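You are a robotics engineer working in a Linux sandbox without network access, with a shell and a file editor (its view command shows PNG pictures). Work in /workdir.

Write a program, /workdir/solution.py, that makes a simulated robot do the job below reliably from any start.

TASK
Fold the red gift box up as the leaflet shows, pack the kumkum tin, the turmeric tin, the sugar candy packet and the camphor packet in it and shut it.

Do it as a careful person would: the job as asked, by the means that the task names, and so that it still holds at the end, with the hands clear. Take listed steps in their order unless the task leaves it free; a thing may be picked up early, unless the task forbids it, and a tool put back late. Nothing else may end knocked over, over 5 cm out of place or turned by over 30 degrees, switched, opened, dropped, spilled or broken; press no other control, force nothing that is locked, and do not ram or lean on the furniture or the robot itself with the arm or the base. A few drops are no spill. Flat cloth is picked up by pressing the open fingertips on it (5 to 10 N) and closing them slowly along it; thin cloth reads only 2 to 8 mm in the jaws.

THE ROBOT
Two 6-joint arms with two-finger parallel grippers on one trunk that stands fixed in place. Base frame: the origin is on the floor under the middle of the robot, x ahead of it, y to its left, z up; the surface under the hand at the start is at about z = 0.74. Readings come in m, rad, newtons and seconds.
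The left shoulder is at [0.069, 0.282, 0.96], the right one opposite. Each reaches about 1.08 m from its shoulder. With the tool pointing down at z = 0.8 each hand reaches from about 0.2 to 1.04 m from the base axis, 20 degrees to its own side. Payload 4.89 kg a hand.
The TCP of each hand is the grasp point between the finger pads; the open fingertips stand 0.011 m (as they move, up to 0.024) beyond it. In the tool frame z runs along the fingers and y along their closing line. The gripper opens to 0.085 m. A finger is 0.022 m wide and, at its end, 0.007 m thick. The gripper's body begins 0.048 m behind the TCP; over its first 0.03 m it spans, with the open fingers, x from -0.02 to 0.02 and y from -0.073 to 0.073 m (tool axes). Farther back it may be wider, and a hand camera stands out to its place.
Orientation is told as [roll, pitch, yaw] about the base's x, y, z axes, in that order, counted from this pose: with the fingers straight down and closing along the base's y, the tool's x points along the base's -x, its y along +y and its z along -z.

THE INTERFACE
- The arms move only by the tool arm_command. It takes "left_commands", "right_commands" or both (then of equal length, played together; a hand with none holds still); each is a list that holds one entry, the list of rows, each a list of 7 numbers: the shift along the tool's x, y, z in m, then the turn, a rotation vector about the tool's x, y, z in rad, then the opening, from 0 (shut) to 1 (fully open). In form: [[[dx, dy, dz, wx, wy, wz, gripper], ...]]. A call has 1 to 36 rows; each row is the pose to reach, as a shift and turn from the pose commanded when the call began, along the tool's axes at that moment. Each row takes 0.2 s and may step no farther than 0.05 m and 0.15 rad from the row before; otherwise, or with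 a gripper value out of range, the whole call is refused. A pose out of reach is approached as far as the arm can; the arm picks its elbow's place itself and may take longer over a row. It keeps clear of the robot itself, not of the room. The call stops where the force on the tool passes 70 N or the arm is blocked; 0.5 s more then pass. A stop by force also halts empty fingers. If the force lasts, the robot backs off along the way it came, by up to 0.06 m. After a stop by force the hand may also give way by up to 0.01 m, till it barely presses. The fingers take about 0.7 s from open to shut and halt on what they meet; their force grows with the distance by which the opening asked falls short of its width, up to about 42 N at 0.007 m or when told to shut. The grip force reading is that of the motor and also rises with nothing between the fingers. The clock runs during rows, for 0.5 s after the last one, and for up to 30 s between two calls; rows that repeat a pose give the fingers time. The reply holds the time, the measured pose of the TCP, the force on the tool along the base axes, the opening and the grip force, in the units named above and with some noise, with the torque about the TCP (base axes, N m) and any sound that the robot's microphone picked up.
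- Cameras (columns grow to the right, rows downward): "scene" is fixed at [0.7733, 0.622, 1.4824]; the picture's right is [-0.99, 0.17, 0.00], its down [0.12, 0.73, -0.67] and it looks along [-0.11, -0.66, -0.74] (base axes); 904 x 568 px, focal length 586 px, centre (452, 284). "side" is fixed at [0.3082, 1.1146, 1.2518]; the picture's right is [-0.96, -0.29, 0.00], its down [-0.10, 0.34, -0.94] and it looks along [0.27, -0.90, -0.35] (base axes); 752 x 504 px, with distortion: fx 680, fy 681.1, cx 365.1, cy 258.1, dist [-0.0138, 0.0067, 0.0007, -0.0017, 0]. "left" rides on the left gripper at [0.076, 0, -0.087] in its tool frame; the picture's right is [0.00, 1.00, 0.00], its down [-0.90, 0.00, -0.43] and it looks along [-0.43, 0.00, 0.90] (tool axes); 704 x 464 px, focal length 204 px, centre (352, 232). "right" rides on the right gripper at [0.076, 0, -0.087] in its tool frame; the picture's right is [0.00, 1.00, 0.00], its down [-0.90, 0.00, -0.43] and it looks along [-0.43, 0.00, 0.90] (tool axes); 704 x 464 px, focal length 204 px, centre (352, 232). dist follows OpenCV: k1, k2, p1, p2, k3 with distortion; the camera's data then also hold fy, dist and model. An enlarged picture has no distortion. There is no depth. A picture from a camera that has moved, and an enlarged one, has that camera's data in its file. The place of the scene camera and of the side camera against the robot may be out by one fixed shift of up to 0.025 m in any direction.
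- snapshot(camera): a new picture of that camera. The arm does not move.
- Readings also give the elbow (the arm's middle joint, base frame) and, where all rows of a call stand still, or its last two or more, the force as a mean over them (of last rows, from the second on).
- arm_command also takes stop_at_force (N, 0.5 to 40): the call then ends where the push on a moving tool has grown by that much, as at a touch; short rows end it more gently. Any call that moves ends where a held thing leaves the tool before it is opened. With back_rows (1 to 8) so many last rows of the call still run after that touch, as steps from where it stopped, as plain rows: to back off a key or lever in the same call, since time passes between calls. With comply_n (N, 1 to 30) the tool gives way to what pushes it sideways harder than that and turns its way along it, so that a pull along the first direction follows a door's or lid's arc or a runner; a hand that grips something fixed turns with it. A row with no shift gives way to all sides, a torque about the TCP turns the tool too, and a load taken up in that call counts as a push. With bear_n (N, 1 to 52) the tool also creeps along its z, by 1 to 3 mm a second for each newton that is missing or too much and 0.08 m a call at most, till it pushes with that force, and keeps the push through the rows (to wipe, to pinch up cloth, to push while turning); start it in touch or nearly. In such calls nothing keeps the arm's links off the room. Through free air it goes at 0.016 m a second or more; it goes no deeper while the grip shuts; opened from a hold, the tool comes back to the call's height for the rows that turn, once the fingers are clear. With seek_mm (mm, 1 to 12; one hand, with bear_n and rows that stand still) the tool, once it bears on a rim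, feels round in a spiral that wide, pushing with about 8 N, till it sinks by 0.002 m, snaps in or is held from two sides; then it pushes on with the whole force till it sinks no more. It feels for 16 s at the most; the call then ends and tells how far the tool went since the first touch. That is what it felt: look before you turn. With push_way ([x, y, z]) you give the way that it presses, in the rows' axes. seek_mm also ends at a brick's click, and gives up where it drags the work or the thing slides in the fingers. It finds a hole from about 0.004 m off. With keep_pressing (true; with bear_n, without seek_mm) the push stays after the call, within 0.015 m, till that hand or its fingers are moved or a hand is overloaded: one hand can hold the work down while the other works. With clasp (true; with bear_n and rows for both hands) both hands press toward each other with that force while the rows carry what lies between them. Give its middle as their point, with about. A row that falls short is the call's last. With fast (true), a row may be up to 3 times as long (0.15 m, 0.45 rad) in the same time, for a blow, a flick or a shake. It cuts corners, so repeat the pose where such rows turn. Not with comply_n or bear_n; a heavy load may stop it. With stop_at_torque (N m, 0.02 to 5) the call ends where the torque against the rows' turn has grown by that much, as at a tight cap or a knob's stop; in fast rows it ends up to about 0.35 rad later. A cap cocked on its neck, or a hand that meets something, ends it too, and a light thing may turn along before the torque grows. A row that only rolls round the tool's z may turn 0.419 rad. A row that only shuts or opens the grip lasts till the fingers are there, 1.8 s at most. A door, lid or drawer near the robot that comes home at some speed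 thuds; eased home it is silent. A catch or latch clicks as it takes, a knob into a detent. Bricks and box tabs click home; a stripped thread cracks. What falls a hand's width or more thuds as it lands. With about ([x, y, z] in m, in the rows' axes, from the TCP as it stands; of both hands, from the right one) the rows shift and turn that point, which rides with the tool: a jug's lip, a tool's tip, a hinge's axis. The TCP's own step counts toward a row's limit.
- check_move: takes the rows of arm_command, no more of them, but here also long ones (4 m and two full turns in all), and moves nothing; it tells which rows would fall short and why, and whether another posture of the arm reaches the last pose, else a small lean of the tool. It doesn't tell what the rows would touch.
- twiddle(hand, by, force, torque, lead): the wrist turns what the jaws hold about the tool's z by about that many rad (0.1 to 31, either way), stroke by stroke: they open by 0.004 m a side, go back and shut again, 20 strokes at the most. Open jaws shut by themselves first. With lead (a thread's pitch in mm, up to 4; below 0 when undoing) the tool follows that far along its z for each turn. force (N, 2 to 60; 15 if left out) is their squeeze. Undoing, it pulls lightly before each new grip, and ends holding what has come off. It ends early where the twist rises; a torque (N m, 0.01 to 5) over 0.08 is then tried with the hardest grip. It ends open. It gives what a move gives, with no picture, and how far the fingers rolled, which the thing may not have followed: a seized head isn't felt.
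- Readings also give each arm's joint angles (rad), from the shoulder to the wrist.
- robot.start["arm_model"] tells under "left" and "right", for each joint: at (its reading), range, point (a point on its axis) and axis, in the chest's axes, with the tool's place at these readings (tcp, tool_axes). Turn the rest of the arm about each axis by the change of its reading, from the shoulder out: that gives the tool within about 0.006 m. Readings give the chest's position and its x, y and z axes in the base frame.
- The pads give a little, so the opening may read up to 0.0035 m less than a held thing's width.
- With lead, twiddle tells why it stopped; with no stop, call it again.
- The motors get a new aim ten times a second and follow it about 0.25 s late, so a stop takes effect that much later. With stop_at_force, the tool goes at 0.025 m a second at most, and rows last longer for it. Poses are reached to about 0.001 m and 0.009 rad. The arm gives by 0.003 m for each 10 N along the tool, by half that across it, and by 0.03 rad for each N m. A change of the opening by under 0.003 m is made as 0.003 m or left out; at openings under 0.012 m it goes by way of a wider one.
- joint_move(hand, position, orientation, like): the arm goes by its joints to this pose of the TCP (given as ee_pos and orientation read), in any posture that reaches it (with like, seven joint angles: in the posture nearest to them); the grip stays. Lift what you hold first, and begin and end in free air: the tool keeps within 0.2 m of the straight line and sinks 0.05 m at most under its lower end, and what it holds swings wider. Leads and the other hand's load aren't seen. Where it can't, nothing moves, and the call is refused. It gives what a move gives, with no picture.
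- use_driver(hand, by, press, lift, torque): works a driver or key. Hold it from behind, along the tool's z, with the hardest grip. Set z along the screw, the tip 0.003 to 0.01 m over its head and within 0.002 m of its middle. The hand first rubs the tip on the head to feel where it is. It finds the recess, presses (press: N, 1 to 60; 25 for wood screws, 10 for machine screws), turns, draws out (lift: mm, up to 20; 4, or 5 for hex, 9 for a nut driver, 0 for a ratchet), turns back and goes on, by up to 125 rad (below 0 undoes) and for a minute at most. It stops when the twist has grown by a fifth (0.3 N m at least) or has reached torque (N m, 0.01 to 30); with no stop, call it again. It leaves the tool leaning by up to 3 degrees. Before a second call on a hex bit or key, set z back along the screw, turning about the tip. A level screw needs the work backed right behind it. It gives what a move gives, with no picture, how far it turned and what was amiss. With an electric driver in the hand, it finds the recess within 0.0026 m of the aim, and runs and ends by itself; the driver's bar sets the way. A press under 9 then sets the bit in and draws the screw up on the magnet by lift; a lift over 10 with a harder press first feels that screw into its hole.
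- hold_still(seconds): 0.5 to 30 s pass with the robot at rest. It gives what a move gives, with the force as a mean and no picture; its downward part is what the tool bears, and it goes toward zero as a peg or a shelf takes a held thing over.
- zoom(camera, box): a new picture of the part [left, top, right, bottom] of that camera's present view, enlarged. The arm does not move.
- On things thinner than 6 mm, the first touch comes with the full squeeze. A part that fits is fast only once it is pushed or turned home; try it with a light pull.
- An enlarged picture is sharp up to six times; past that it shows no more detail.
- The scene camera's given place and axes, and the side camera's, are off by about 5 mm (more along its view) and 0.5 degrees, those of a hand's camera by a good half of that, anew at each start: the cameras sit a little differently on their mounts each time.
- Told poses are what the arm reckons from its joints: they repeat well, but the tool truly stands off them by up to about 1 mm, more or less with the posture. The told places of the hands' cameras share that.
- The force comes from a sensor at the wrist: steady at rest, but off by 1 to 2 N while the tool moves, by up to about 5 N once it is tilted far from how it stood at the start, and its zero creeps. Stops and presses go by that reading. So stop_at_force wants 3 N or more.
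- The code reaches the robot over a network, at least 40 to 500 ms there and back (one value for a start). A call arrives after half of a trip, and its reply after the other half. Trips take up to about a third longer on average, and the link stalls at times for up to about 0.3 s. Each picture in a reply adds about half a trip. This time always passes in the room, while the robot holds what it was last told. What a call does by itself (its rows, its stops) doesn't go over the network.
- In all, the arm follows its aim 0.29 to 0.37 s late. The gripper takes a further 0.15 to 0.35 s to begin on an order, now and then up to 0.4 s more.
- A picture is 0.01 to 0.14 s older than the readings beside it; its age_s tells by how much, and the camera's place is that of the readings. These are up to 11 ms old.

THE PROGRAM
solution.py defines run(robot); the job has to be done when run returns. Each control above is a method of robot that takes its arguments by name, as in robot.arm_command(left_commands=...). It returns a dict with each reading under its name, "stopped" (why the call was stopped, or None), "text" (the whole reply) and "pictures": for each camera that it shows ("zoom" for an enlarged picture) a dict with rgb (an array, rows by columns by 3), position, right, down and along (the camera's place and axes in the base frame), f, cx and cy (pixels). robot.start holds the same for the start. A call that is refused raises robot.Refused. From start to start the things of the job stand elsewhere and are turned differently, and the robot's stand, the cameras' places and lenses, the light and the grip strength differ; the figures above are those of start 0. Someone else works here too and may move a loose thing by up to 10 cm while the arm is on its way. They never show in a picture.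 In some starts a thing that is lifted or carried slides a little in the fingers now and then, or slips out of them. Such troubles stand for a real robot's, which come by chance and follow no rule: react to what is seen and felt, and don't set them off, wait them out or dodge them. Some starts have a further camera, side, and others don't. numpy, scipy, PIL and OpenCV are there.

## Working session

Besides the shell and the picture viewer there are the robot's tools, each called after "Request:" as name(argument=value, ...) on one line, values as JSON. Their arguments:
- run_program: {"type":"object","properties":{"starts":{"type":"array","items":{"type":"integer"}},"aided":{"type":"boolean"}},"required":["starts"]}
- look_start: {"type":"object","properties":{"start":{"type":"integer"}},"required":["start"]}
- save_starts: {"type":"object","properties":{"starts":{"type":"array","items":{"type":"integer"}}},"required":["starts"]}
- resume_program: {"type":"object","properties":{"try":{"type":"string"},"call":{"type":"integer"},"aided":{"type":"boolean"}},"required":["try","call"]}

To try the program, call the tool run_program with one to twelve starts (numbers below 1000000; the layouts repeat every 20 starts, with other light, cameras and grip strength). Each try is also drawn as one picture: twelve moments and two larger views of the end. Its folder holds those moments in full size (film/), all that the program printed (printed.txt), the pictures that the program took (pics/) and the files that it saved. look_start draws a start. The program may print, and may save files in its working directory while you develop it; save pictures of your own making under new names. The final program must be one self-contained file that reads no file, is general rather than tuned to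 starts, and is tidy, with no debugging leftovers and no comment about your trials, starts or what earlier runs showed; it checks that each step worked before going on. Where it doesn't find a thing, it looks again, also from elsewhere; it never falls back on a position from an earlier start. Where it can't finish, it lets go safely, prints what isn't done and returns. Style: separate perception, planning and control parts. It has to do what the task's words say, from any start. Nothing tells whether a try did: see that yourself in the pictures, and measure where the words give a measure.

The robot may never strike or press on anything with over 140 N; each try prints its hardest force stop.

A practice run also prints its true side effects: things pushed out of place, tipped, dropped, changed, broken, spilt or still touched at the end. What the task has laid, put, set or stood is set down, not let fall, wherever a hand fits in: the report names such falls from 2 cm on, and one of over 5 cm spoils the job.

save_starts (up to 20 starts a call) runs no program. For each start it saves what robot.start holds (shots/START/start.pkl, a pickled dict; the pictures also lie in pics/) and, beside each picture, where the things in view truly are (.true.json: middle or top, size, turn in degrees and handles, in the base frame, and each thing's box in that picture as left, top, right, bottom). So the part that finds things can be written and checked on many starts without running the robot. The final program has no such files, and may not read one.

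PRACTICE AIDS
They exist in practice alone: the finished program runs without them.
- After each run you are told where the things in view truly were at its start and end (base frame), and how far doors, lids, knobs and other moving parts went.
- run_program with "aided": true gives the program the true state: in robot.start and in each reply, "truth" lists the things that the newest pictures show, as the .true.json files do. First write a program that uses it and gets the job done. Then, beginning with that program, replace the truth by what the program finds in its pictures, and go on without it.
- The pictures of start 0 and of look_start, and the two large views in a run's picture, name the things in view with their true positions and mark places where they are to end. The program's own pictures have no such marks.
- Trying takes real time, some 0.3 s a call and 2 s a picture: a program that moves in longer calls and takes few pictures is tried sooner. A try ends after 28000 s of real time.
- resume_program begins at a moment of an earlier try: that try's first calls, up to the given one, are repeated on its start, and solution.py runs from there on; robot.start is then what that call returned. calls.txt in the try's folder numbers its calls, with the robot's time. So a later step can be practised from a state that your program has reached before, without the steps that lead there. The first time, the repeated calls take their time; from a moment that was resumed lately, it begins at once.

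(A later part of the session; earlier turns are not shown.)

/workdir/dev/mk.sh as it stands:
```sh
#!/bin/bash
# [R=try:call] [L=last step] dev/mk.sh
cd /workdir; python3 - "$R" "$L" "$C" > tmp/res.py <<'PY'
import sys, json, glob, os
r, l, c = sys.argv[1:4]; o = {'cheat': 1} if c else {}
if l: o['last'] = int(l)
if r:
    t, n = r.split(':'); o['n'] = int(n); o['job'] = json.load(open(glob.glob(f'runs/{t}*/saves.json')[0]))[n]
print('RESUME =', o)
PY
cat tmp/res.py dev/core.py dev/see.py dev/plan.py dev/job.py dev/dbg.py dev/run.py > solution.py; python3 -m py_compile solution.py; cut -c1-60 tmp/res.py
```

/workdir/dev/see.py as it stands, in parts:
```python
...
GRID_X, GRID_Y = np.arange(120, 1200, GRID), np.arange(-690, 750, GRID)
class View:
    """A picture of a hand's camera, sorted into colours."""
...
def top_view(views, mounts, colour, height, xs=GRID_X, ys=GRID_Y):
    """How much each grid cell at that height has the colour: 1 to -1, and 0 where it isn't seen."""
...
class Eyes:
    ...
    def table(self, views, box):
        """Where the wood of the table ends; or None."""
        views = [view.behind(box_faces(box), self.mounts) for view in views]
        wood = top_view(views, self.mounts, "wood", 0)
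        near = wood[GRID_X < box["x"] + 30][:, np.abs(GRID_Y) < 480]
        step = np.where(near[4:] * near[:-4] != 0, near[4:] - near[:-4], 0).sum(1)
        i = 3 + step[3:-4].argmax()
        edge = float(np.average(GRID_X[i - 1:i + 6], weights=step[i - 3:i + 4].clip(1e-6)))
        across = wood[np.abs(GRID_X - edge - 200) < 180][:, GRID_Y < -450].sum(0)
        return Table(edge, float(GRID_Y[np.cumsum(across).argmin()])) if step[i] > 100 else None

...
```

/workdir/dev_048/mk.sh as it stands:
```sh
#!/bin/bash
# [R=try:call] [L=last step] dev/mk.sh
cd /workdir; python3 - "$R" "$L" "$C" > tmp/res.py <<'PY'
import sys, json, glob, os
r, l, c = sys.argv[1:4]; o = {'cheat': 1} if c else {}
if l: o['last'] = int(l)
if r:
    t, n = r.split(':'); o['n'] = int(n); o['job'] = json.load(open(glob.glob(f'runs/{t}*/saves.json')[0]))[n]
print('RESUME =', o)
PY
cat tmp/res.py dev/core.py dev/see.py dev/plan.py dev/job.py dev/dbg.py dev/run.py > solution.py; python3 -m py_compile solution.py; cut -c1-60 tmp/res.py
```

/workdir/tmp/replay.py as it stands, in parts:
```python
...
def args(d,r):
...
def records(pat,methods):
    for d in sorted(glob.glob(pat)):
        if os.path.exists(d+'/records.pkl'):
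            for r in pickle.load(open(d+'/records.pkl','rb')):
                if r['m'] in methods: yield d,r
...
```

```bash
cd /workdir; cat > tmp/wall2.py <<'E'
import sys; sys.path.insert(0,'/workdir/tmp')
from replay import *
edges=[425,325,425,475,327,475,475,375,475,375,475,325,525,325,475,475,425,325,375,425]
np.set_printoptions(precision=1,linewidth=250)
def prof(views,mounts,edge,c):
    ch=top_view(views,mounts,c,0)[np.abs(GRID_X-edge-200)<180][:,GRID_Y<-450]
    return (ch.sum(0)/np.maximum((ch!=0).sum(0),1))[::5]
for d,r in records('runs/047*',['table_edge']):
    a=args(d,r); n=int(d.split('start')[1]); print(d[9:],prof(a[0],r['mounts'],edges[n],'wood'),prof(a[0],r['mounts'],edges[n],'blue').astype(int))
for n in range(20):
    S=pickle.load(open(f'shots/{n}/start.pkl','rb')); V=[View('right',S['pictures']['right'])]
    print(n,prof(V,{},edges[n],'wood'),prof(V,{},edges[n],'blue').astype(int))
E
python3 tmp/wall2.py | sed -E 's/  +/ /g'
```

```text
start1 [0.7 0.7 0.7 0.7 0.7 0.7 0.7 0.7 0.7 0.7 0.7 0.7 0.7 0.7 0.7 0.6] [34 35 35 36 36 35 35 36 39 39 38 38 40 41 42 43]
start12 [-0.9 -0.9 -0.9 -0.9 -0.9 -0.8 0.6 0.6 0.6 0.6 0.6 0.6 0.6 0.6 0.6 0.5] [173 172 170 168 159 124 51 53 55 52 52 51 51 51 52 57]
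start19 [-0.3 -0.3 -0.2 0.7 0.7 0.7 0.7 0.7 0.8 0.7 0.7 0.8 0.8 0.8 0.8 0.8] [97 91 74 26 27 29 29 30 30 27 31 32 33 32 32 33]
start2 [ 0.1 0.1 0. 0. -0. -0. -0. -0. -0.1 0.7 0.7 0.7 0.7 0.7 0.7 0.7] [119 118 117 117 116 114 112 110 90 30 31 33 33 34 35 34]
start3 [-0.6 -0.7 -0.7 -0.7 -0.7 -0.7 0.7 0.7 0.7 0.7 0.7 0.7 0.7 0.7 0.7 0.7] [126 127 128 128 125 107 40 42 44 45 46 47 46 46 50 56]
start4 [-0.6 -0.6 -0.6 -0.6 -0.6 -0.6 0.8 0.8 0.8 0.8 0.8 0.8 0.8 0.8 0.8 0.8] [156 157 155 153 150 124 42 45 48 46 47 47 47 48 50 52]
start7 [-0.5 -0.5 0.1 0.8 0.8 0.8 0.8 0.8 0.8 0.7 0.8 0.8 0.8 0.8 0.7 0.6] [156 140 84 44 46 47 48 48 48 42 48 50 51 50 50 53]
start9 [-1. -0.9 -0.9 -0.9 -0.9 -0.9 -0.9 -0.9 -0.9 0.2 0.6 0.6 0.6 0.6 0.6 0.6] [143 142 140 139 137 135 133 131 111 52 36 38 39 39 40 39]
0 [-0.7 -0.7 -0.7 -0.7 -0.7 -0.7 -0.7 -0.7 -0.8 0.7 0.7 0.7 0.7 0.7 0.7 0.8] [201 203 204 204 204 203 202 201 172 55 55 57 58 58 58 57]
1 [0.7 0.7 0.7 0.7 0.7 0.7 0.8 0.7 0.7 0.7 0.7 0.7 0.8 0.8 0.7 0.8] [35 37 37 37 38 37 36 38 40 39 38 37 40 41 43 41]
2 [0.1 0.1 0.1 0.1 0.1 0.1 0.1 0.1 0.1 0.6 0.7 0.8 0.7 0.8 0.7 0.7] [136 134 132 130 128 125 123 121 103 55 31 33 34 33 34 33]
3 [-0.9 -0.9 -0.9 -0.9 -0.9 -1. 0.2 0.8 0.7 0.7 0.7 0.7 0.8 0.7 0.7 0.7] [168 167 167 167 166 148 73 48 51 51 52 52 51 51 52 54]
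4 [-0.6 -0.6 -0.6 -0.6 -0.6 -0.7 -0.5 0.8 0.8 0.8 0.8 0.8 0.8 0.8 0.8 0.8] [156 155 153 153 151 146 109 42 45 46 46 47 45 45 46 48]
5 [-0.6 -0.7 0.3 0.6 0.6 0.6 0.6 0.6 0.6 0.6 0.6 0.6 0.6 0.6 0.6 0.4] [138 118 46 35 37 38 38 38 37 37 38 40 40 39 38 43]
6 [-0.5 -0.5 -0.5 -0.5 -0.5 -0.5 -0.5 -0.5 -0.5 0.8 0.8 0.8 0.8 0.8 0.8 0.8] [166 167 168 169 169 169 168 166 133 45 46 49 51 52 53 52]
7 [-0.5 -0.5 -0.5 0.8 0.8 0.8 0.8 0.8 0.8 0.8 0.8 0.8 0.8 0.8 0.8 0.8] [139 136 103 36 38 40 40 41 41 40 41 42 44 43 42 42]
8 [-0.6 -0.6 -0.6 -0.6 -0.6 -0.6 -0.5 -0.6 0.6 0.7 0.7 0.7 0.7 0.7 0.7 0.6] [144 144 143 142 141 140 138 110 42 37 39 40 40 40 39 39]
9 [-1. -1. -1. -1. -1. -1. -1. -1. -1. -0.3 0.6 0.6 0.6 0.6 0.6 0.6] [149 149 149 149 149 148 148 149 136 72 38 40 41 42 41 41]
10 [-0.5 -0.5 -0.5 -0.6 -0.6 -0.6 -0.6 -0.6 -0.3 0.6 0.6 0.6 0.6 0.6 0.6 0.6] [134 135 136 137 137 137 137 126 90 35 37 39 39 39 38 38]
11 [-0. -0. -0.1 -0.1 -0.1 -0.1 0.7 0.7 0.7 0.7 0.7 0.7 0.7 0.7 0.7 0.7] [114 115 116 116 116 102 37 36 37 37 37 37 37 36 37 39]
12 [-1. -1. -1. -1. -1. -1. 0.4 0.6 0.6 0.5 0.6 0.6 0.6 0.6 0.5 0.5] [168 167 167 166 164 139 51 45 47 47 47 47 46 46 47 50]
13 [-0.9 -0.9 -0.9 -0.9 -0.9 -0.9 -0.9 -0.9 -1. 0.5 0.6 0.6 0.6 0.6 0.6 0.6] [146 144 147 146 144 144 145 145 130 41 42 44 44 44 44 43]
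14 [-0.3 -0.3 -0.3 -0.3 -0.3 -0.2 0.8 0.8 0.8 0.8 0.8 0.8 0.8 0.8 0.8 0.8] [133 133 133 133 128 90 34 35 37 37 38 37 36 37 38 40]
15 [-0.6 -0.6 -0.6 -0.6 -0.6 -0.6 0.6 0.6 0.6 0.6 0.6 0.6 0.7 0.6 0.6 0.6] [148 148 149 149 144 115 39 41 43 43 43 42 41 42 43 45]
16 [0.6 0.6 0.6 0.6 0.6 0.6 0.7 0.6 0.6 0.6 0.6 0.6 0.6 0.6 0.4 0.4] [44 46 47 48 47 45 45 46 48 48 47 47 49 50 56 57]
17 [0.7 0.7 0.7 0.7 0.8 0.8 0.8 0.8 0.8 0.8 0.8 0.8 0.8 0.8 0.8 0.8] [40 41 41 41 42 41 39 41 43 44 44 45 47 49 52 52]
18 [-0.6 -0.7 0.8 0.8 0.8 0.8 0.8 0.8 0.8 0.8 0.8 0.8 0.8 0.8 0.5 0.5] [121 88 28 30 32 33 34 34 33 34 35 38 39 38 59 64]
19 [-0.3 -0.3 -0.4 0.7 0.7 0.7 0.8 0.8 0.8 0.8 0.7 0.8 0.8 0.8 0.8 0.8] [104 102 84 25 27 28 28 28 28 28 28 30 31 30 29 28]
```

```bash
cd /workdir; python3 - <<'E'
s=open('dev/see.py').read()
a='''        across = wood[np.abs(GRID_X - edge - 200) < 180][:, GRID_Y < -450].sum(0)
'''
b='''        rows = np.abs(GRID_X - edge - 200) < 180
        blue = top_view(views, self.mounts, "blue", 0)[rows]
        across = (wood[rows] - 0.8 * (blue > 1.8 * np.median(blue[blue > 0])))[:, GRID_Y < -450].sum(0)
'''
assert a in s; open('dev/see.py','w').write(s.replace(a,b))
E
python3 tmp/replay.py 'runs/04[78]*' table_edge | cut -d' ' -f1,5 | tr '\n' ' '; dev/mk.sh
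```

```text
047_start1[6] end=-690.0) 047_start12[6] end=-612.0) 047_start19[6] end=-660.0) 047_start2[6] end=-567.0) 047_start3[6] end=-609.0) 047_start4[6] end=-609.0) 047_start7[6] end=-663.0) 047_start9[6] end=-558.0) 048_start1[6] end=-690.0) 048_start12[6] end=-612.0) 048_start19[6] end=-660.0) 048_start4[6] end=-609.0) 048_start5[6] end=-663.0) 048_start6[6] end=-564.0) 048_start8[6] end=-567.0) 048_start9[6] end=-558.0) 16 [50. RESUME = {}
```

Request:
run_program(starts=[20,22,23,30,31,32,33,34,35,36,37,38], aided=true)

```text
start 20: the program ran to its end; ended at 628 s after 295 calls; force stops 0; side effects: gift candy is still touched; picture: runs/050_start20/film.png
truly, at the start (base frame, m): red gift box middle [0.721, 0.127, 0.741], turned 147.0 degrees; kumkum tin middle [0.549, 0.358, 0.752], turned -55.0 degrees; red gift box inside top [0.718, 0.124, 0.743], turned 147.0 degrees; turmeric tin middle [0.774, 0.337, 0.752], turned -82.0 degrees; sugar candy packet middle [0.494, -0.334, 0.752], turned 161.0 degrees; camphor packet middle [0.541, -0.21, 0.751], turned -175.0 degrees; red gift box tuck flap middle [0.588, -0.08, 0.741], turned to -0.0 degrees (shut 90.0, open 0.0); red gift box lid middle [0.631, -0.013, 0.741], turned to -0.0 degrees (shut 90.0, open 0.0); red gift box right lid wing middle [0.544, 0.041, 0.741], turned to 0.0 degrees (shut 90.0, open 0.0); red gift box left lid wing middle [0.716, -0.069, 0.741], turned to 0.0 degrees (shut 90.0, open 0.0); red gift box back wall middle [0.675, 0.056, 0.741], turned to -0.0 degrees (shut 90.0, open 0.0); red gift box right front ear middle [0.669, 0.258, 0.741], turned to -0.0 degrees (shut 90.0, open 0.0); red gift box right back ear middle [0.579, 0.119,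 0.741], turned to 0.0 degrees (shut 90.0, open 0.0); red gift box left back ear middle [0.772, -0.005, 0.741], turned to 0.0 degrees (shut 90.0, open 0.0); red gift box right inner wall middle [0.567, 0.225, 0.741], turned to 0.0 degrees (shut 90.0, open 0.0); red gift box right wall top middle [0.593, 0.209, 0.741], turned to 0.0 degrees (shut 90.0, open 0.0)
truly, at the end (base frame, m): red gift box middle [0.482, 0.342, 0.741], turned -68.0 degrees; kumkum tin middle [0.504, 0.472, 0.752], turned -79.0 degrees; red gift box inside top [0.486, 0.343, 0.743], turned -68.0 degrees; turmeric tin middle [0.767, 0.42, 0.752], turned -76.0 degrees; sugar candy packet middle [0.51, 0.242, 0.81], turned -163.0 degrees; camphor packet middle [0.614, -0.345, 0.751], turned -180.0 degrees; red gift box right wall top middle [0.516, 0.258, 0.796], turned to 92.2 degrees (shut 90.0, open 0.0); red gift box right lid wing middle [0.546, 0.28, 0.853], turned to 93.1 degrees (shut 90.0, open 0.0); red gift box right outer wall middle [0.517, 0.255, 0.769], turned to 89.5 degrees (shut 90.0, open 0.0); red gift box right inner wall middle [0.514, 0.262, 0.769], turned to 87.1 degrees (shut 90.0, open 0.0); red gift box right front ear middle [0.487, 0.246, 0.767], turned to 89.5 degrees (shut 90.0, open 0.0); red gift box right back ear middle [0.545, 0.27, 0.768], turned to 89.5 degrees (shut 90.0, open 0.0); red gift box left lid wing middle [0.486, 0.433, 0.853], turned to 86.7 degrees (shut 90.0, open 0.0); red gift box lid middle [0.535, 0.363, 0.851], turned to 0.4 degrees (shut 90.0, open 0.0); red gift box front wall middle [0.43, 0.321, 0.769], turned to 90.5 degrees (shut 90.0, open 0.0); red gift box back wall middle [0.535, 0.363, 0.769], turned to 89.6 degrees (shut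 90.0, open 0.0)
truly, parts that move: red gift box tuck flap turns from 90 (shut) to 0 (open) degrees: -0 at the start, -0 to 3.6 on the way, 0.7 at the end; red gift box lid turns from 90 (shut) to 0 (open) degrees: -0 at the start, -8.2 to 12.5 on the way, 0.4 at the end; red gift box right lid wing turns from 90 (shut) to 0 (open) degrees: 0 at the start, 0 to 151.3 on the way, 93.1 at the end; red gift box left lid wing turns from 90 (shut) to 0 (open) degrees: 0 at the start, 0 to 153.9 on the way, 86.7 at the end; red gift box back wall turns from 90 (shut) to 0 (open) degrees: -0 at the start, -0 to 159.8 on the way, 89.6 at the end; red gift box right front ear turns from 90 (shut) to 0 (open) degrees: -0 at the start, -69.9 to 154.9 on the way, 89.5 at the end; red gift box right back ear turns from 90 (shut) to 0 (open) degrees: 0 at the start, -69.5 to 156.1 on the way, 89.5 at the end; red gift box left back ear turns from 90 (shut) to 0 (open) degrees: 0 at the start, -69.5 to 155.5 on the way, 89.5 at the end
Trying to pack the sugar candy packet: the sugar candy packet met something.
Trying to pack the sugar candy packet: the sugar candy packet met something.
Trying to pack the sugar candy packet: the sugar candy packet met something.
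Trying to pack the sugar candy packet: the sugar candy packet met something.
FAILED 11 pack the sugar candy packet

start 22: the program ran to its end; ended at 519 s after 295 calls; force stops 0; side effects: gift candy is still touched; picture: runs/050_start22/film.png
truly, at the start (base frame, m): red gift box middle [0.53, 0.026, 0.741], turned -107.0 degrees; kumkum tin middle [0.506, 0.32, 0.752], turned -39.0 degrees; red gift box inside top [0.534, 0.024, 0.743], turned -107.0 degrees; turmeric tin middle [0.809, 0.156, 0.752], turned 91.0 degrees; sugar candy packet middle [0.582, -0.348, 0.752], turned 104.0 degrees; camphor packet middle [0.655, -0.213, 0.751], turned 29.0 degrees; red gift box left inner wall middle [0.582, 0.2, 0.741], turned to 0.0 degrees (shut 90.0, open 0.0); red gift box left wall top middle [0.574, 0.171, 0.741], turned to 0.0 degrees (shut 90.0, open 0.0); red gift box right lid wing middle [0.662, -0.12, 0.741], turned to 0.0 degrees (shut 90.0, open 0.0); red gift box left back ear middle [0.642, 0.112, 0.741], turned to 0.0 degrees (shut 90.0, open 0.0); red gift box right back ear middle [0.577, -0.108, 0.741], turned to 0.0 degrees (shut 90.0, open 0.0); red gift box left outer wall middle [0.565, 0.142, 0.741], turned to -0.0 degrees (shut 90.0, open 0.0); red gift box right inner wall middle [0.479, -0.149, 0.741], turned to 0.0 degrees (shut 90.0, open 0.0); red gift box left lid wing middle [0.72, 0.076, 0.741], turned to 0.0 degrees (shut 90.0, open 0.0); red gift box right wall top middle [0.487, -0.12, 0.741], turned to 0.0 degrees (shut 90.0, open 0.0); red gift box left front ear middle [0.484, 0.159, 0.741], turned to -0.0 degrees (shut 90.0, open 0.0)
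truly, at the end (base frame, m): red gift box middle [0.485, 0.345, 0.741], turned -67.0 degrees; kumkum tin middle [0.475, 0.467, 0.752], turned -30.0 degrees; red gift box inside top [0.488, 0.347, 0.743], turned -67.0 degrees; turmeric tin middle [0.781, 0.331, 0.752], turned 107.0 degrees; sugar candy packet middle [0.515, 0.247, 0.81], turned -162.0 degrees; camphor packet middle [0.704, -0.33, 0.751], turned 0.0 degrees; red gift box right wall top middle [0.52, 0.262, 0.797], turned to 89.1 degrees (shut 90.0, open 0.0); red gift box right lid wing middle [0.551, 0.285, 0.853], turned to 93.3 degrees (shut 90.0, open 0.0); red gift box right outer wall middle [0.521, 0.259, 0.769], turned to 89.5 degrees (shut 90.0, open 0.0); red gift box right inner wall middle [0.519, 0.266, 0.77], turned to 90.2 degrees (shut 90.0, open 0.0); red gift box right front ear middle [0.491, 0.25, 0.768], turned to 89.5 degrees (shut 90.0, open 0.0); red gift box right back ear middle [0.549, 0.275, 0.768], turned to 89.5 degrees (shut 90.0, open 0.0); red gift box left lid wing middle [0.486, 0.436, 0.853], turned to 86.2 degrees (shut 90.0, open 0.0); red gift box lid middle [0.537, 0.368, 0.851], turned to 0.3 degrees (shut 90.0, open 0.0); red gift box front wall middle [0.432, 0.323, 0.769], turned to 89.5 degrees (shut 90.0, open 0.0); red gift box back wall middle [0.537, 0.368, 0.769], turned to 89.5 degrees (shut 90.0, open 0.0)
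truly, parts that move: red gift box left inner wall turns from 90 (shut) to 0 (open) degrees: 0 at the start, 0 to 109.7 on the way, 91.4 at the end; red gift box left wall top turns from 90 (shut) to 0 (open) degrees: 0 at the start, 0 to 99.1 on the way, 87.9 at the end; red gift box right lid wing turns from 90 (shut) to 0 (open) degrees: 0 at the start, 0 to 155 on the way, 93.3 at the end; red gift box left back ear turns from 90 (shut) to 0 (open) degrees: 0 at the start, -66.3 to 156.5 on the way, 89.5 at the end; red gift box right back ear turns from 90 (shut) to 0 (open) degrees: 0 at the start, -66.3 to 156.8 on the way, 89.5 at the end; red gift box left outer wall turns from 90 (shut) to 0 (open) degrees: -0 at the start, -0.1 to 90.4 on the way, 89.5 at the end; red gift box right inner wall turns from 90 (shut) to 0 (open) degrees: 0 at the start, 0 to 109.1 on the way, 90.2 at the end; red gift box left lid wing turns from 90 (shut) to 0 (open) degrees: 0 at the start, 0 to 154.9 on the way, 86.2 at the end
Trying to pack the sugar candy packet: the sugar candy packet met something.
Trying to pack the sugar candy packet: the sugar candy packet met something.
Trying to pack the sugar candy packet: the sugar candy packet met something.
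Trying to pack the sugar candy packet: the sugar candy packet met something.
FAILED 11 pack the sugar candy packet

start 23: the program ran to its end; ended at 532 s after 267 calls; force stops 0; side effects: none; picture: runs/050_start23/film.png
truly, at the start (base frame, m): red gift box middle [0.614, 0.017, 0.741], turned -111.0 degrees; kumkum tin middle [0.712, 0.276, 0.752], turned 1.0 degrees; red gift box inside top [0.617, 0.015, 0.743], turned -111.0 degrees; turmeric tin middle [0.918, 0.048, 0.752], turned 50.0 degrees; sugar candy packet middle [0.563, -0.407, 0.752], turned -74.0 degrees; camphor packet middle [0.755, -0.225, 0.751], turned 100.0 degrees; red gift box left front ear middle [0.579, 0.154, 0.741], turned to -0.0 degrees (shut 90.0, open 0.0); red gift box front wall middle [0.536, 0.047, 0.741], turned to 0.0 degrees (shut 90.0, open 0.0); red gift box left outer wall middle [0.658, 0.129, 0.741], turned to -0.0 degrees (shut 90.0, open 0.0); red gift box left wall top middle [0.669, 0.158, 0.741], turned to 0.0 degrees (shut 90.0, open 0.0); red gift box right inner wall middle [0.547, -0.153, 0.741], turned to 0.0 degrees (shut 90.0, open 0.0); red gift box left inner wall middle [0.68, 0.186, 0.741], turned to 0.0 degrees (shut 90.0, open 0.0); red gift box right wall top middle [0.558, -0.125, 0.741], turned to 0.0 degrees (shut 90.0, open 0.0); red gift box right back ear middle [0.649, -0.12, 0.741], turned to 0.0 degrees (shut 90.0, open 0.0); red gift box left back ear middle [0.733, 0.093, 0.741], turned to 0.0 degrees (shut 90.0, open 0.0); red gift box right outer wall middle [0.569, -0.096, 0.741], turned to -0.0 degrees (shut 90.0, open 0.0)
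truly, at the end (base frame, m): red gift box middle [0.546, 0.234, 0.741], turned -74.0 degrees; kumkum tin middle [0.738, 0.331, 0.752], turned 17.0 degrees; red gift box inside top [0.55, 0.235, 0.743], turned -74.0 degrees; turmeric tin middle [0.83, 0.422, 0.752], turned 66.0 degrees; sugar candy packet middle [0.561, -0.063, 0.752], turned 7.0 degrees; camphor packet middle [0.753, -0.329, 0.751], turned 90.0 degrees; red gift box left lid wing middle [0.56, 0.324, 0.853], turned to 85.3 degrees (shut 90.0, open 0.0); red gift box left wall top middle [0.522, 0.32, 0.797], turned to 85.7 degrees (shut 90.0, open 0.0); red gift box tuck flap middle [0.603, 0.249, 0.93], turned to 0.6 degrees (shut 90.0, open 0.0); red gift box left front ear middle [0.491, 0.312, 0.768], turned to 89.5 degrees (shut 90.0, open 0.0); red gift box left outer wall middle [0.521, 0.324, 0.769], turned to 89.5 degrees (shut 90.0, open 0.0); red gift box left inner wall middle [0.523, 0.317, 0.77], turned to 93.5 degrees (shut 90.0, open 0.0); red gift box lid middle [0.602, 0.249, 0.851], turned to -0.3 degrees (shut 90.0, open 0.0); red gift box left back ear middle [0.553, 0.329, 0.768], turned to 89.5 degrees (shut 90.0, open 0.0); red gift box front wall middle [0.492, 0.218, 0.769], turned to 89.5 degrees (shut 90.0, open 0.0); red gift box back wall middle [0.601, 0.249, 0.769], turned to 89.4 degrees (shut 90.0, open 0.0)
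truly, parts that move: red gift box left front ear turns from 90 (shut) to 0 (open) degrees: -0 at the start, -69.9 to 154.6 on the way, 89.5 at the end; red gift box front wall turns from 90 (shut) to 0 (open) degrees: 0 at the start, -0.1 to 158.3 on the way, 89.5 at the end; red gift box left outer wall turns from 90 (shut) to 0 (open) degrees: -0 at the start, -0.1 to 90.2 on the way, 89.5 at the end; red gift box left wall top turns from 90 (shut) to 0 (open) degrees: 0 at the start, 0 to 99 on the way, 85.7 at the end; red gift box right inner wall turns from 90 (shut) to 0 (open) degrees: 0 at the start, 0 to 110.1 on the way, 90.9 at the end; red gift box left inner wall turns from 90 (shut) to 0 (open) degrees: 0 at the start, 0 to 109.3 on the way, 93.5 at the end; red gift box right wall top turns from 90 (shut) to 0 (open) degrees: 0 at the start, 0 to 99.1 on the way, 88.4 at the end; red gift box right back ear turns from 90 (shut) to 0 (open) degrees: 0 at the start, -63.8 to 154.7 on the way, 89.5 at the end
Trying to pack the sugar candy packet: the sugar candy packet met something.
Trying to pack the sugar candy packet: the sugar candy packet met something.
Trying to pack the sugar candy packet: the sugar candy packet met something.
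Trying to pack the sugar candy packet: stopped in row 10 (right hand): the held thing left the tool; the commanded pose is now the measured one.
FAILED 11 pack the sugar candy packet

start 30: the program ran to its end; ended at 492 s after 272 calls; force stops 0; side effects: none; picture: runs/050_start30/film.png
truly, at the start (base frame, m): red gift box middle [0.66, 0.077, 0.741], turned -152.0 degrees; kumkum tin middle [0.749, 0.295, 0.752], turned -158.0 degrees; red gift box inside top [0.662, 0.074, 0.743], turned -152.0 degrees; turmeric tin middle [0.639, 0.334, 0.752], turned 95.0 degrees; sugar candy packet middle [0.713, -0.246, 0.752], turned 35.0 degrees; camphor packet middle [0.584, -0.184, 0.751], turned -28.0 degrees; red gift box right lid wing middle [0.65, -0.119, 0.741], turned to 0.0 degrees (shut 90.0, open 0.0); red gift box right back ear middle [0.599, -0.05, 0.741], turned to 0.0 degrees (shut 90.0, open 0.0); red gift box right inner wall middle [0.5, -0.01, 0.741], turned to 0.0 degrees (shut 90.0, open 0.0); red gift box left front ear middle [0.722, 0.204, 0.741], turned to -0.0 degrees (shut 90.0, open 0.0); red gift box right wall top middle [0.527, 0.005, 0.741], turned to 0.0 degrees (shut 90.0, open 0.0); red gift box right outer wall middle [0.554, 0.019, 0.741], turned to -0.0 degrees (shut 90.0, open 0.0); red gift box front wall middle [0.62, 0.151, 0.741], turned to 0.0 degrees (shut 90.0, open 0.0); red gift box left outer wall middle [0.767, 0.135, 0.741], turned to -0.0 degrees (shut 90.0, open 0.0); red gift box left wall top middle [0.794, 0.149, 0.741], turned to 0.0 degrees (shut 90.0, open 0.0); red gift box lid middle [0.74, -0.069, 0.741], turned to -0.0 degrees (shut 90.0, open 0.0)
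truly, at the end (base frame, m): red gift box middle [0.683, -0.119, 0.741], turned -70.0 degrees; kumkum tin middle [0.783, 0.359, 0.752], turned -143.0 degrees; red gift box inside top [0.687, -0.117, 0.743], turned -70.0 degrees; turmeric tin middle [0.617, 0.381, 0.752], turned 72.0 degrees; sugar candy packet middle [0.737, -0.33, 0.752], turned 0.0 degrees; camphor packet middle [0.587, -0.329, 0.751], turned 0.0 degrees; red gift box tuck flap middle [0.712, -0.108, 0.918], turned to 56.9 degrees (shut 90.0, open 0.0); red gift box left lid wing middle [0.688, -0.029, 0.852], turned to 87.0 degrees (shut 90.0, open 0.0); red gift box lid middle [0.734, -0.1, 0.851], turned to 3.2 degrees (shut 90.0, open 0.0); red gift box left wall top middle [0.653, -0.034, 0.797], turned to 87.7 degrees (shut 90.0, open 0.0); red gift box right lid wing middle [0.768, -0.197, 0.853], turned to 0.0 degrees (shut 90.0, open 0.0); red gift box left front ear middle [0.623, -0.044, 0.768], turned to 89.5 degrees (shut 90.0, open 0.0); red gift box left inner wall middle [0.654, -0.037, 0.77], turned to 91.5 degrees (shut 90.0, open 0.0); red gift box left outer wall middle [0.652, -0.03, 0.769], turned to 89.5 degrees (shut 90.0, open 0.0); red gift box front wall middle [0.63, -0.137, 0.769], turned to 90.1 degrees (shut 90.0, open 0.0); red gift box left back ear middle [0.683, -0.023, 0.768], turned to 89.5 degrees (shut 90.0, open 0.0)
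truly, parts that move: red gift box right lid wing turns from 90 (shut) to 0 (open) degrees: 0 at the start, 0 to 0.1 on the way, 0 at the end; red gift box right back ear turns from 90 (shut) to 0 (open) degrees: 0 at the start, -70.2 to 153.5 on the way, 89.5 at the end; red gift box right inner wall turns from 90 (shut) to 0 (open) degrees: 0 at the start, 0 to 110.7 on the way, 92 at the end; red gift box left front ear turns from 90 (shut) to 0 (open) degrees: -0 at the start, -69.5 to 157.4 on the way, 89.5 at the end; red gift box right wall top turns from 90 (shut) to 0 (open) degrees: 0 at the start, 0 to 98.8 on the way, 87.2 at the end; red gift box right outer wall turns from 90 (shut) to 0 (open) degrees: -0 at the start, -0 to 90.2 on the way, 89.5 at the end; red gift box front wall turns from 90 (shut) to 0 (open) degrees: 0 at the start, 0 to 158.1 on the way, 90.1 at the end; red gift box left outer wall turns from 90 (shut) to 0 (open) degrees: -0 at the start, -0.2 to 90.4 on the way, 89.5 at the end
Trying to move the box off the edge: the box hasn't come to its place.
Trying to fold the left wing: the box isn't seen.
Trying to fold the left wing: the box isn't seen.
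Trying to fold the left wing: the box isn't seen.
Trying to fold the left wing: the box isn't seen.
FAILED 9 fold the left wing

start 31: the program ran to its end; ended at 579 s after 329 calls; force stops 0; side effects: gift candy is still touched; picture: runs/050_start31/film.png
truly, at the start (base frame, m): red gift box middle [0.54, -0.006, 0.741], turned 135.0 degrees; kumkum tin middle [0.467, 0.316, 0.752], turned -155.0 degrees; red gift box inside top [0.537, -0.009, 0.743], turned 135.0 degrees; turmeric tin middle [0.551, 0.373, 0.752], turned 35.0 degrees; sugar candy packet middle [0.62, -0.304, 0.752], turned 62.0 degrees; camphor packet middle [0.529, -0.323, 0.751], turned 92.0 degrees; red gift box left inner wall middle [0.668, -0.136, 0.741], turned to 0.0 degrees (shut 90.0, open 0.0); red gift box left wall top middle [0.646, -0.115, 0.741], turned to 0.0 degrees (shut 90.0, open 0.0); red gift box left outer wall middle [0.625, -0.093, 0.741], turned to -0.0 degrees (shut 90.0, open 0.0); red gift box left back ear middle [0.561, -0.146, 0.741], turned to 0.0 degrees (shut 90.0, open 0.0); red gift box left front ear middle [0.679, -0.03, 0.741], turned to -0.0 degrees (shut 90.0, open 0.0); red gift box left lid wing middle [0.492, -0.197, 0.741], turned to 0.0 degrees (shut 90.0, open 0.0); red gift box right front ear middle [0.518, 0.133, 0.741], turned to -0.0 degrees (shut 90.0, open 0.0); red gift box front wall middle [0.599, 0.052, 0.741], turned to 0.0 degrees (shut 90.0, open 0.0); red gift box back wall middle [0.48, -0.066, 0.741], turned to -0.0 degrees (shut 90.0, open 0.0); red gift box lid middle [0.421, -0.123, 0.741], turned to -0.0 degrees (shut 90.0, open 0.0)
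truly, at the end (base frame, m): red gift box middle [0.485, 0.307, 0.741], turned -61.0 degrees; kumkum tin middle [0.421, 0.405, 0.752], turned -179.0 degrees; red gift box inside top [0.488, 0.309, 0.743], turned -61.0 degrees; turmeric tin middle [0.551, 0.373, 0.752], turned 35.0 degrees; sugar candy packet middle [0.52, 0.213, 0.81], turned 18.0 degrees; camphor packet middle [0.535, -0.375, 0.751], turned 90.0 degrees; red gift box right wall top middle [0.528, 0.228, 0.796], turned to 90.5 degrees (shut 90.0, open 0.0); red gift box right lid wing middle [0.557, 0.253, 0.853], turned to 90.5 degrees (shut 90.0, open 0.0); red gift box right outer wall middle [0.529, 0.225, 0.769], turned to 89.5 degrees (shut 90.0, open 0.0); red gift box right front ear middle [0.5, 0.213, 0.768], turned to 89.5 degrees (shut 90.0, open 0.0); red gift box right inner wall middle [0.526, 0.232, 0.769], turned to 88.7 degrees (shut 90.0, open 0.0); red gift box right back ear middle [0.556, 0.244, 0.768], turned to 89.5 degrees (shut 90.0, open 0.0); red gift box left lid wing middle [0.478, 0.398, 0.853], turned to 86.1 degrees (shut 90.0, open 0.0); red gift box front wall middle [0.435, 0.28, 0.769], turned to 89.5 degrees (shut 90.0, open 0.0); red gift box lid middle [0.535, 0.335, 0.851], turned to 0.1 degrees (shut 90.0, open 0.0); red gift box back wall middle [0.534, 0.335, 0.769], turned to 89.5 degrees (shut 90.0, open 0.0)
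truly, parts that move: red gift box left inner wall turns from 90 (shut) to 0 (open) degrees: 0 at the start, 0 to 109.9 on the way, 89.8 at the end; red gift box left wall top turns from 90 (shut) to 0 (open) degrees: 0 at the start, 0 to 99.1 on the way, 89.4 at the end; red gift box left outer wall turns from 90 (shut) to 0 (open) degrees: -0 at the start, -0.1 to 90.4 on the way, 89.5 at the end; red gift box left back ear turns from 90 (shut) to 0 (open) degrees: 0 at the start, -72.1 to 153.8 on the way, 89.5 at the end; red gift box left front ear turns from 90 (shut) to 0 (open) degrees: -0 at the start, -69 to 155.3 on the way, 89.5 at the end; red gift box left lid wing turns from 90 (shut) to 0 (open) degrees: 0 at the start, 0 to 154.4 on the way, 86.1 at the end; red gift box right front ear turns from 90 (shut) to 0 (open) degrees: -0 at the start, -69 to 156.4 on the way, 89.5 at the end; red gift box front wall turns from 90 (shut) to 0 (open) degrees: 0 at the start, -0.2 to 158 on the way, 89.5 at the end
Trying to pack the sugar candy packet: the sugar candy packet met something.
Trying to pack the sugar candy packet: the sugar candy packet met something.
Trying to pack the sugar candy packet: the sugar candy packet met something.
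Trying to pack the sugar candy packet: the sugar candy packet met something.
FAILED 11 pack the sugar candy packet

start 32: the program ran to its end; ended at 581 s after 342 calls; force stops 1, the hardest at 70 N; side effects: none; picture: runs/050_start32/film.png
truly, at the start (base frame, m): red gift box middle [0.714, 0.033, 0.741], turned 64.0 degrees; kumkum tin middle [0.961, 0.236, 0.752], turned -112.0 degrees; red gift box inside top [0.71, 0.035, 0.743], turned 64.0 degrees; turmeric tin middle [0.683, 0.284, 0.752], turned -8.0 degrees; sugar candy packet middle [0.879, -0.391, 0.752], turned -152.0 degrees; camphor packet middle [0.653, -0.37, 0.751], turned 19.0 degrees; red gift box tuck flap middle [0.494, 0.142, 0.741], turned to -0.0 degrees (shut 90.0, open 0.0); red gift box lid middle [0.564, 0.107, 0.741], turned to -0.0 degrees (shut 90.0, open 0.0); red gift box right lid wing middle [0.608, 0.199, 0.741], turned to 0.0 degrees (shut 90.0, open 0.0); red gift box back wall middle [0.638, 0.071, 0.741], turned to -0.0 degrees (shut 90.0, open 0.0); red gift box left lid wing middle [0.518, 0.016, 0.741], turned to 0.0 degrees (shut 90.0, open 0.0); red gift box right back ear middle [0.69, 0.173, 0.741], turned to 0.0 degrees (shut 90.0, open 0.0); red gift box left inner wall middle [0.633, -0.13, 0.741], turned to 0.0 degrees (shut 90.0, open 0.0); red gift box left back ear middle [0.589, -0.033, 0.741], turned to 0.0 degrees (shut 90.0, open 0.0); red gift box left wall top middle [0.646, -0.103, 0.741], turned to 0.0 degrees (shut 90.0, open 0.0); red gift box right outer wall middle [0.767, 0.142, 0.741], turned to -0.0 degrees (shut 90.0, open 0.0)
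truly, at the end (base frame, m): red gift box middle [0.683, -0.379, 0.741], turned -89.0 degrees; kumkum tin middle [0.881, 0.436, 0.752], turned -98.0 degrees; red gift box inside top [0.687, -0.379, 0.743], turned -89.0 degrees; turmeric tin middle [0.776, 0.375, 0.752], turned -6.0 degrees; sugar candy packet middle [0.879, -0.391, 0.752], turned -152.0 degrees; camphor packet middle [0.617, -0.5, 0.751], turned 77.0 degrees; red gift box tuck flap middle [0.719, -0.378, 0.915], turned to 68.1 degrees (shut 90.0, open 0.0); red gift box right lid wing middle [0.743, -0.48, 0.853], turned to 0.1 degrees (shut 90.0, open 0.0); red gift box lid middle [0.741, -0.378, 0.851], turned to -0.4 degrees (shut 90.0, open 0.0); red gift box left lid wing middle [0.718, -0.295, 0.853], turned to 86.2 degrees (shut 90.0, open 0.0); red gift box right wall top middle [0.685, -0.469, 0.797], turned to 89.3 degrees (shut 90.0, open 0.0); red gift box left wall top middle [0.681, -0.289, 0.797], turned to 85.1 degrees (shut 90.0, open 0.0); red gift box left front ear middle [0.649, -0.29, 0.767], turned to 89.5 degrees (shut 90.0, open 0.0); red gift box left outer wall middle [0.681, -0.286, 0.769], turned to 89.5 degrees (shut 90.0, open 0.0); red gift box right front ear middle [0.654, -0.47, 0.767], turned to 89.5 degrees (shut 90.0, open 0.0); red gift box left inner wall middle [0.681, -0.293, 0.77], turned to 94.1 degrees (shut 90.0, open 0.0)
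truly, parts that move: red gift box tuck flap turns from 90 (shut) to 0 (open) degrees: -0 at the start, -0 to 68.1 on the way, 68.1 at the end; red gift box lid turns from 90 (shut) to 0 (open) degrees: -0 at the start, -10.6 to 17.3 on the way, -0.4 at the end; red gift box right lid wing turns from 90 (shut) to 0 (open) degrees: 0 at the start, 0 to 0.2 on the way, 0.1 at the end; red gift box back wall turns from 90 (shut) to 0 (open) degrees: -0 at the start, -0.1 to 158.1 on the way, 89.7 at the end; red gift box left lid wing turns from 90 (shut) to 0 (open) degrees: 0 at the start, 0 to 154.6 on the way, 86.2 at the end; red gift box right back ear turns from 90 (shut) to 0 (open) degrees: 0 at the start, -64.1 to 154.1 on the way, 89.5 at the end; red gift box left inner wall turns from 90 (shut) to 0 (open) degrees: 0 at the start, 0 to 108.1 on the way, 94.1 at the end; red gift box left back ear turns from 90 (shut) to 0 (open) degrees: 0 at the start, -64.1 to 154.1 on the way, 89.5 at the end
Trying to lay the blank out: stopped in row 5 (right hand): the held thing left the tool; the commanded pose is now the measured one.
Trying to fold the front wall: the front stands at 129 degrees.
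Trying to move the box off the edge: the box hasn't come to its place.
Trying to move the box off the edge: the box hasn't come to its place.
Trying to fold the right wing: stopped in row 2 (right hand): the arm was blocked (forearm on something outside); the commanded pose is now the measured one.
Trying to fold the right wing: stopped in row 3 (right hand): the arm was blocked; the commanded pose is now the measured one.
Trying to fold the right wing: stopped in row 3 (right hand): the arm was blocked; the commanded pose is now the measured one.
Trying to fold the right wing: stopped in row 3 (right hand): the arm was blocked; the commanded pose is now the measured one.
FAILED 10 fold the right wing

start 33: the program ran to its end; ended at 541 s after 292 calls; force stops 0; side effects: gift candy is still touched; picture: runs/050_start33/film.png
truly, at the start (base frame, m): red gift box middle [0.538, 0.118, 0.741], turned -161.0 degrees; kumkum tin middle [0.475, 0.274, 0.752], turned -17.0 degrees; red gift box inside top [0.539, 0.114, 0.743], turned -161.0 degrees; turmeric tin middle [0.572, 0.322, 0.752], turned -70.0 degrees; sugar candy packet middle [0.722, -0.313, 0.752], turned 34.0 degrees; camphor packet middle [0.738, -0.204, 0.751], turned 64.0 degrees; red gift box tuck flap middle [0.618, -0.113, 0.741], turned to -0.0 degrees (shut 90.0, open 0.0); red gift box right lid wing middle [0.497, -0.074, 0.741], turned to 0.0 degrees (shut 90.0, open 0.0); red gift box lid middle [0.593, -0.039, 0.741], turned to -0.0 degrees (shut 90.0, open 0.0); red gift box left front ear middle [0.619, 0.234, 0.741], turned to -0.0 degrees (shut 90.0, open 0.0); red gift box left inner wall middle [0.71, 0.178, 0.741], turned to 0.0 degrees (shut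 90.0, open 0.0); red gift box left wall top middle [0.682, 0.168, 0.741], turned to 0.0 degrees (shut 90.0, open 0.0); red gift box left outer wall middle [0.652, 0.158, 0.741], turned to -0.0 degrees (shut 90.0, open 0.0); red gift box left lid wing middle [0.689, -0.007, 0.741], turned to 0.0 degrees (shut 90.0, open 0.0); red gift box right back ear middle [0.457, 0.002, 0.741], turned to 0.0 degrees (shut 90.0, open 0.0); red gift box back wall middle [0.566, 0.039, 0.741], turned to -0.0 degrees (shut 90.0, open 0.0)
truly, at the end (base frame, m): red gift box middle [0.495, 0.355, 0.741], turned -69.0 degrees; kumkum tin middle [0.45, 0.462, 0.752], turned -7.0 degrees; red gift box inside top [0.499, 0.356, 0.743], turned -69.0 degrees; turmeric tin middle [0.608, 0.405, 0.752], turned -65.0 degrees; sugar candy packet middle [0.519, 0.257, 0.81], turned 14.0 degrees; camphor packet middle [0.595, -0.345, 0.751], turned 0.0 degrees; red gift box right wall top middle [0.528, 0.271, 0.796], turned to 92.0 degrees (shut 90.0, open 0.0); red gift box right lid wing middle [0.559, 0.294, 0.853], turned to 94.2 degrees (shut 90.0, open 0.0); red gift box right outer wall middle [0.529, 0.268, 0.769], turned to 89.5 degrees (shut 90.0, open 0.0); red gift box right front ear middle [0.499, 0.259, 0.768], turned to 89.5 degrees (shut 90.0, open 0.0); red gift box right inner wall middle [0.527, 0.274, 0.769], turned to 87.3 degrees (shut 90.0, open 0.0); red gift box right back ear middle [0.558, 0.283, 0.768], turned to 89.5 degrees (shut 90.0, open 0.0); red gift box left lid wing middle [0.499, 0.446, 0.853], turned to 85.6 degrees (shut 90.0, open 0.0); red gift box front wall middle [0.442, 0.334, 0.769], turned to 89.5 degrees (shut 90.0, open 0.0); red gift box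 lid middle [0.549, 0.376, 0.851], turned to 0.2 degrees (shut 90.0, open 0.0); red gift box back wall middle [0.548, 0.376, 0.769], turned to 89.5 degrees (shut 90.0, open 0.0)
truly, parts that move: red gift box tuck flap turns from 90 (shut) to 0 (open) degrees: -0 at the start, -0 to 3.6 on the way, 0.7 at the end; red gift box right lid wing turns from 90 (shut) to 0 (open) degrees: 0 at the start, 0 to 154.1 on the way, 94.2 at the end; red gift box lid turns from 90 (shut) to 0 (open) degrees: -0 at the start, -7.8 to 11 on the way, 0.2 at the end; red gift box left front ear turns from 90 (shut) to 0 (open) degrees: -0 at the start, -70.6 to 155.1 on the way, 89.5 at the end; red gift box left inner wall turns from 90 (shut) to 0 (open) degrees: 0 at the start, 0 to 110.5 on the way, 90.7 at the end; red gift box left wall top turns from 90 (shut) to 0 (open) degrees: 0 at the start, 0 to 99 on the way, 88.6 at the end; red gift box left outer wall turns from 90 (shut) to 0 (open) degrees: -0 at the start, -0.2 to 90.2 on the way, 89.5 at the end; red gift box left lid wing turns from 90 (shut) to 0 (open) degrees: 0 at the start, 0 to 153.6 on the way, 85.6 at the end
Trying to pack the sugar candy packet: the sugar candy packet met something.
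Trying to pack the sugar candy packet: the sugar candy packet met something.
Trying to pack the sugar candy packet: the sugar candy packet met something.
Trying to pack the sugar candy packet: the sugar candy packet met something.
FAILED 11 pack the sugar candy packet

start 34: the program ran to its end; ended at 633 s after 309 calls; force stops 0; side effects: gift candy is still touched; picture: runs/050_start34/film.png
truly, at the start (base frame, m): red gift box middle [0.729, -0.043, 0.741], turned 20.0 degrees; kumkum tin middle [0.661, 0.29, 0.752], turned 125.0 degrees; red gift box inside top [0.727, -0.039, 0.743], turned 20.0 degrees; turmeric tin middle [0.777, 0.315, 0.752], turned 101.0 degrees; sugar candy packet middle [0.547, -0.241, 0.752], turned -17.0 degrees; camphor packet middle [0.788, -0.197, 0.751], turned 111.0 degrees; red gift box tuck flap middle [0.646, 0.188, 0.741], turned to -0.0 degrees (shut 90.0, open 0.0); red gift box left front ear middle [0.649, -0.159, 0.741], turned to -0.0 degrees (shut 90.0, open 0.0); red gift box front wall middle [0.757, -0.122, 0.741], turned to 0.0 degrees (shut 90.0, open 0.0); red gift box lid middle [0.672, 0.114, 0.741], turned to -0.0 degrees (shut 90.0, open 0.0); red gift box right lid wing middle [0.768, 0.15, 0.741], turned to 0.0 degrees (shut 90.0, open 0.0); red gift box left outer wall middle [0.615, -0.084, 0.741], turned to -0.0 degrees (shut 90.0, open 0.0); red gift box left wall top middle [0.586, -0.094, 0.741], turned to 0.0 degrees (shut 90.0, open 0.0); red gift box left lid wing middle [0.576, 0.08, 0.741], turned to 0.0 degrees (shut 90.0, open 0.0); red gift box left inner wall middle [0.557, -0.104, 0.741], turned to 0.0 degrees (shut 90.0, open 0.0); red gift box back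 wall middle [0.7, 0.036, 0.741], turned to -0.0 degrees (shut 90.0, open 0.0)
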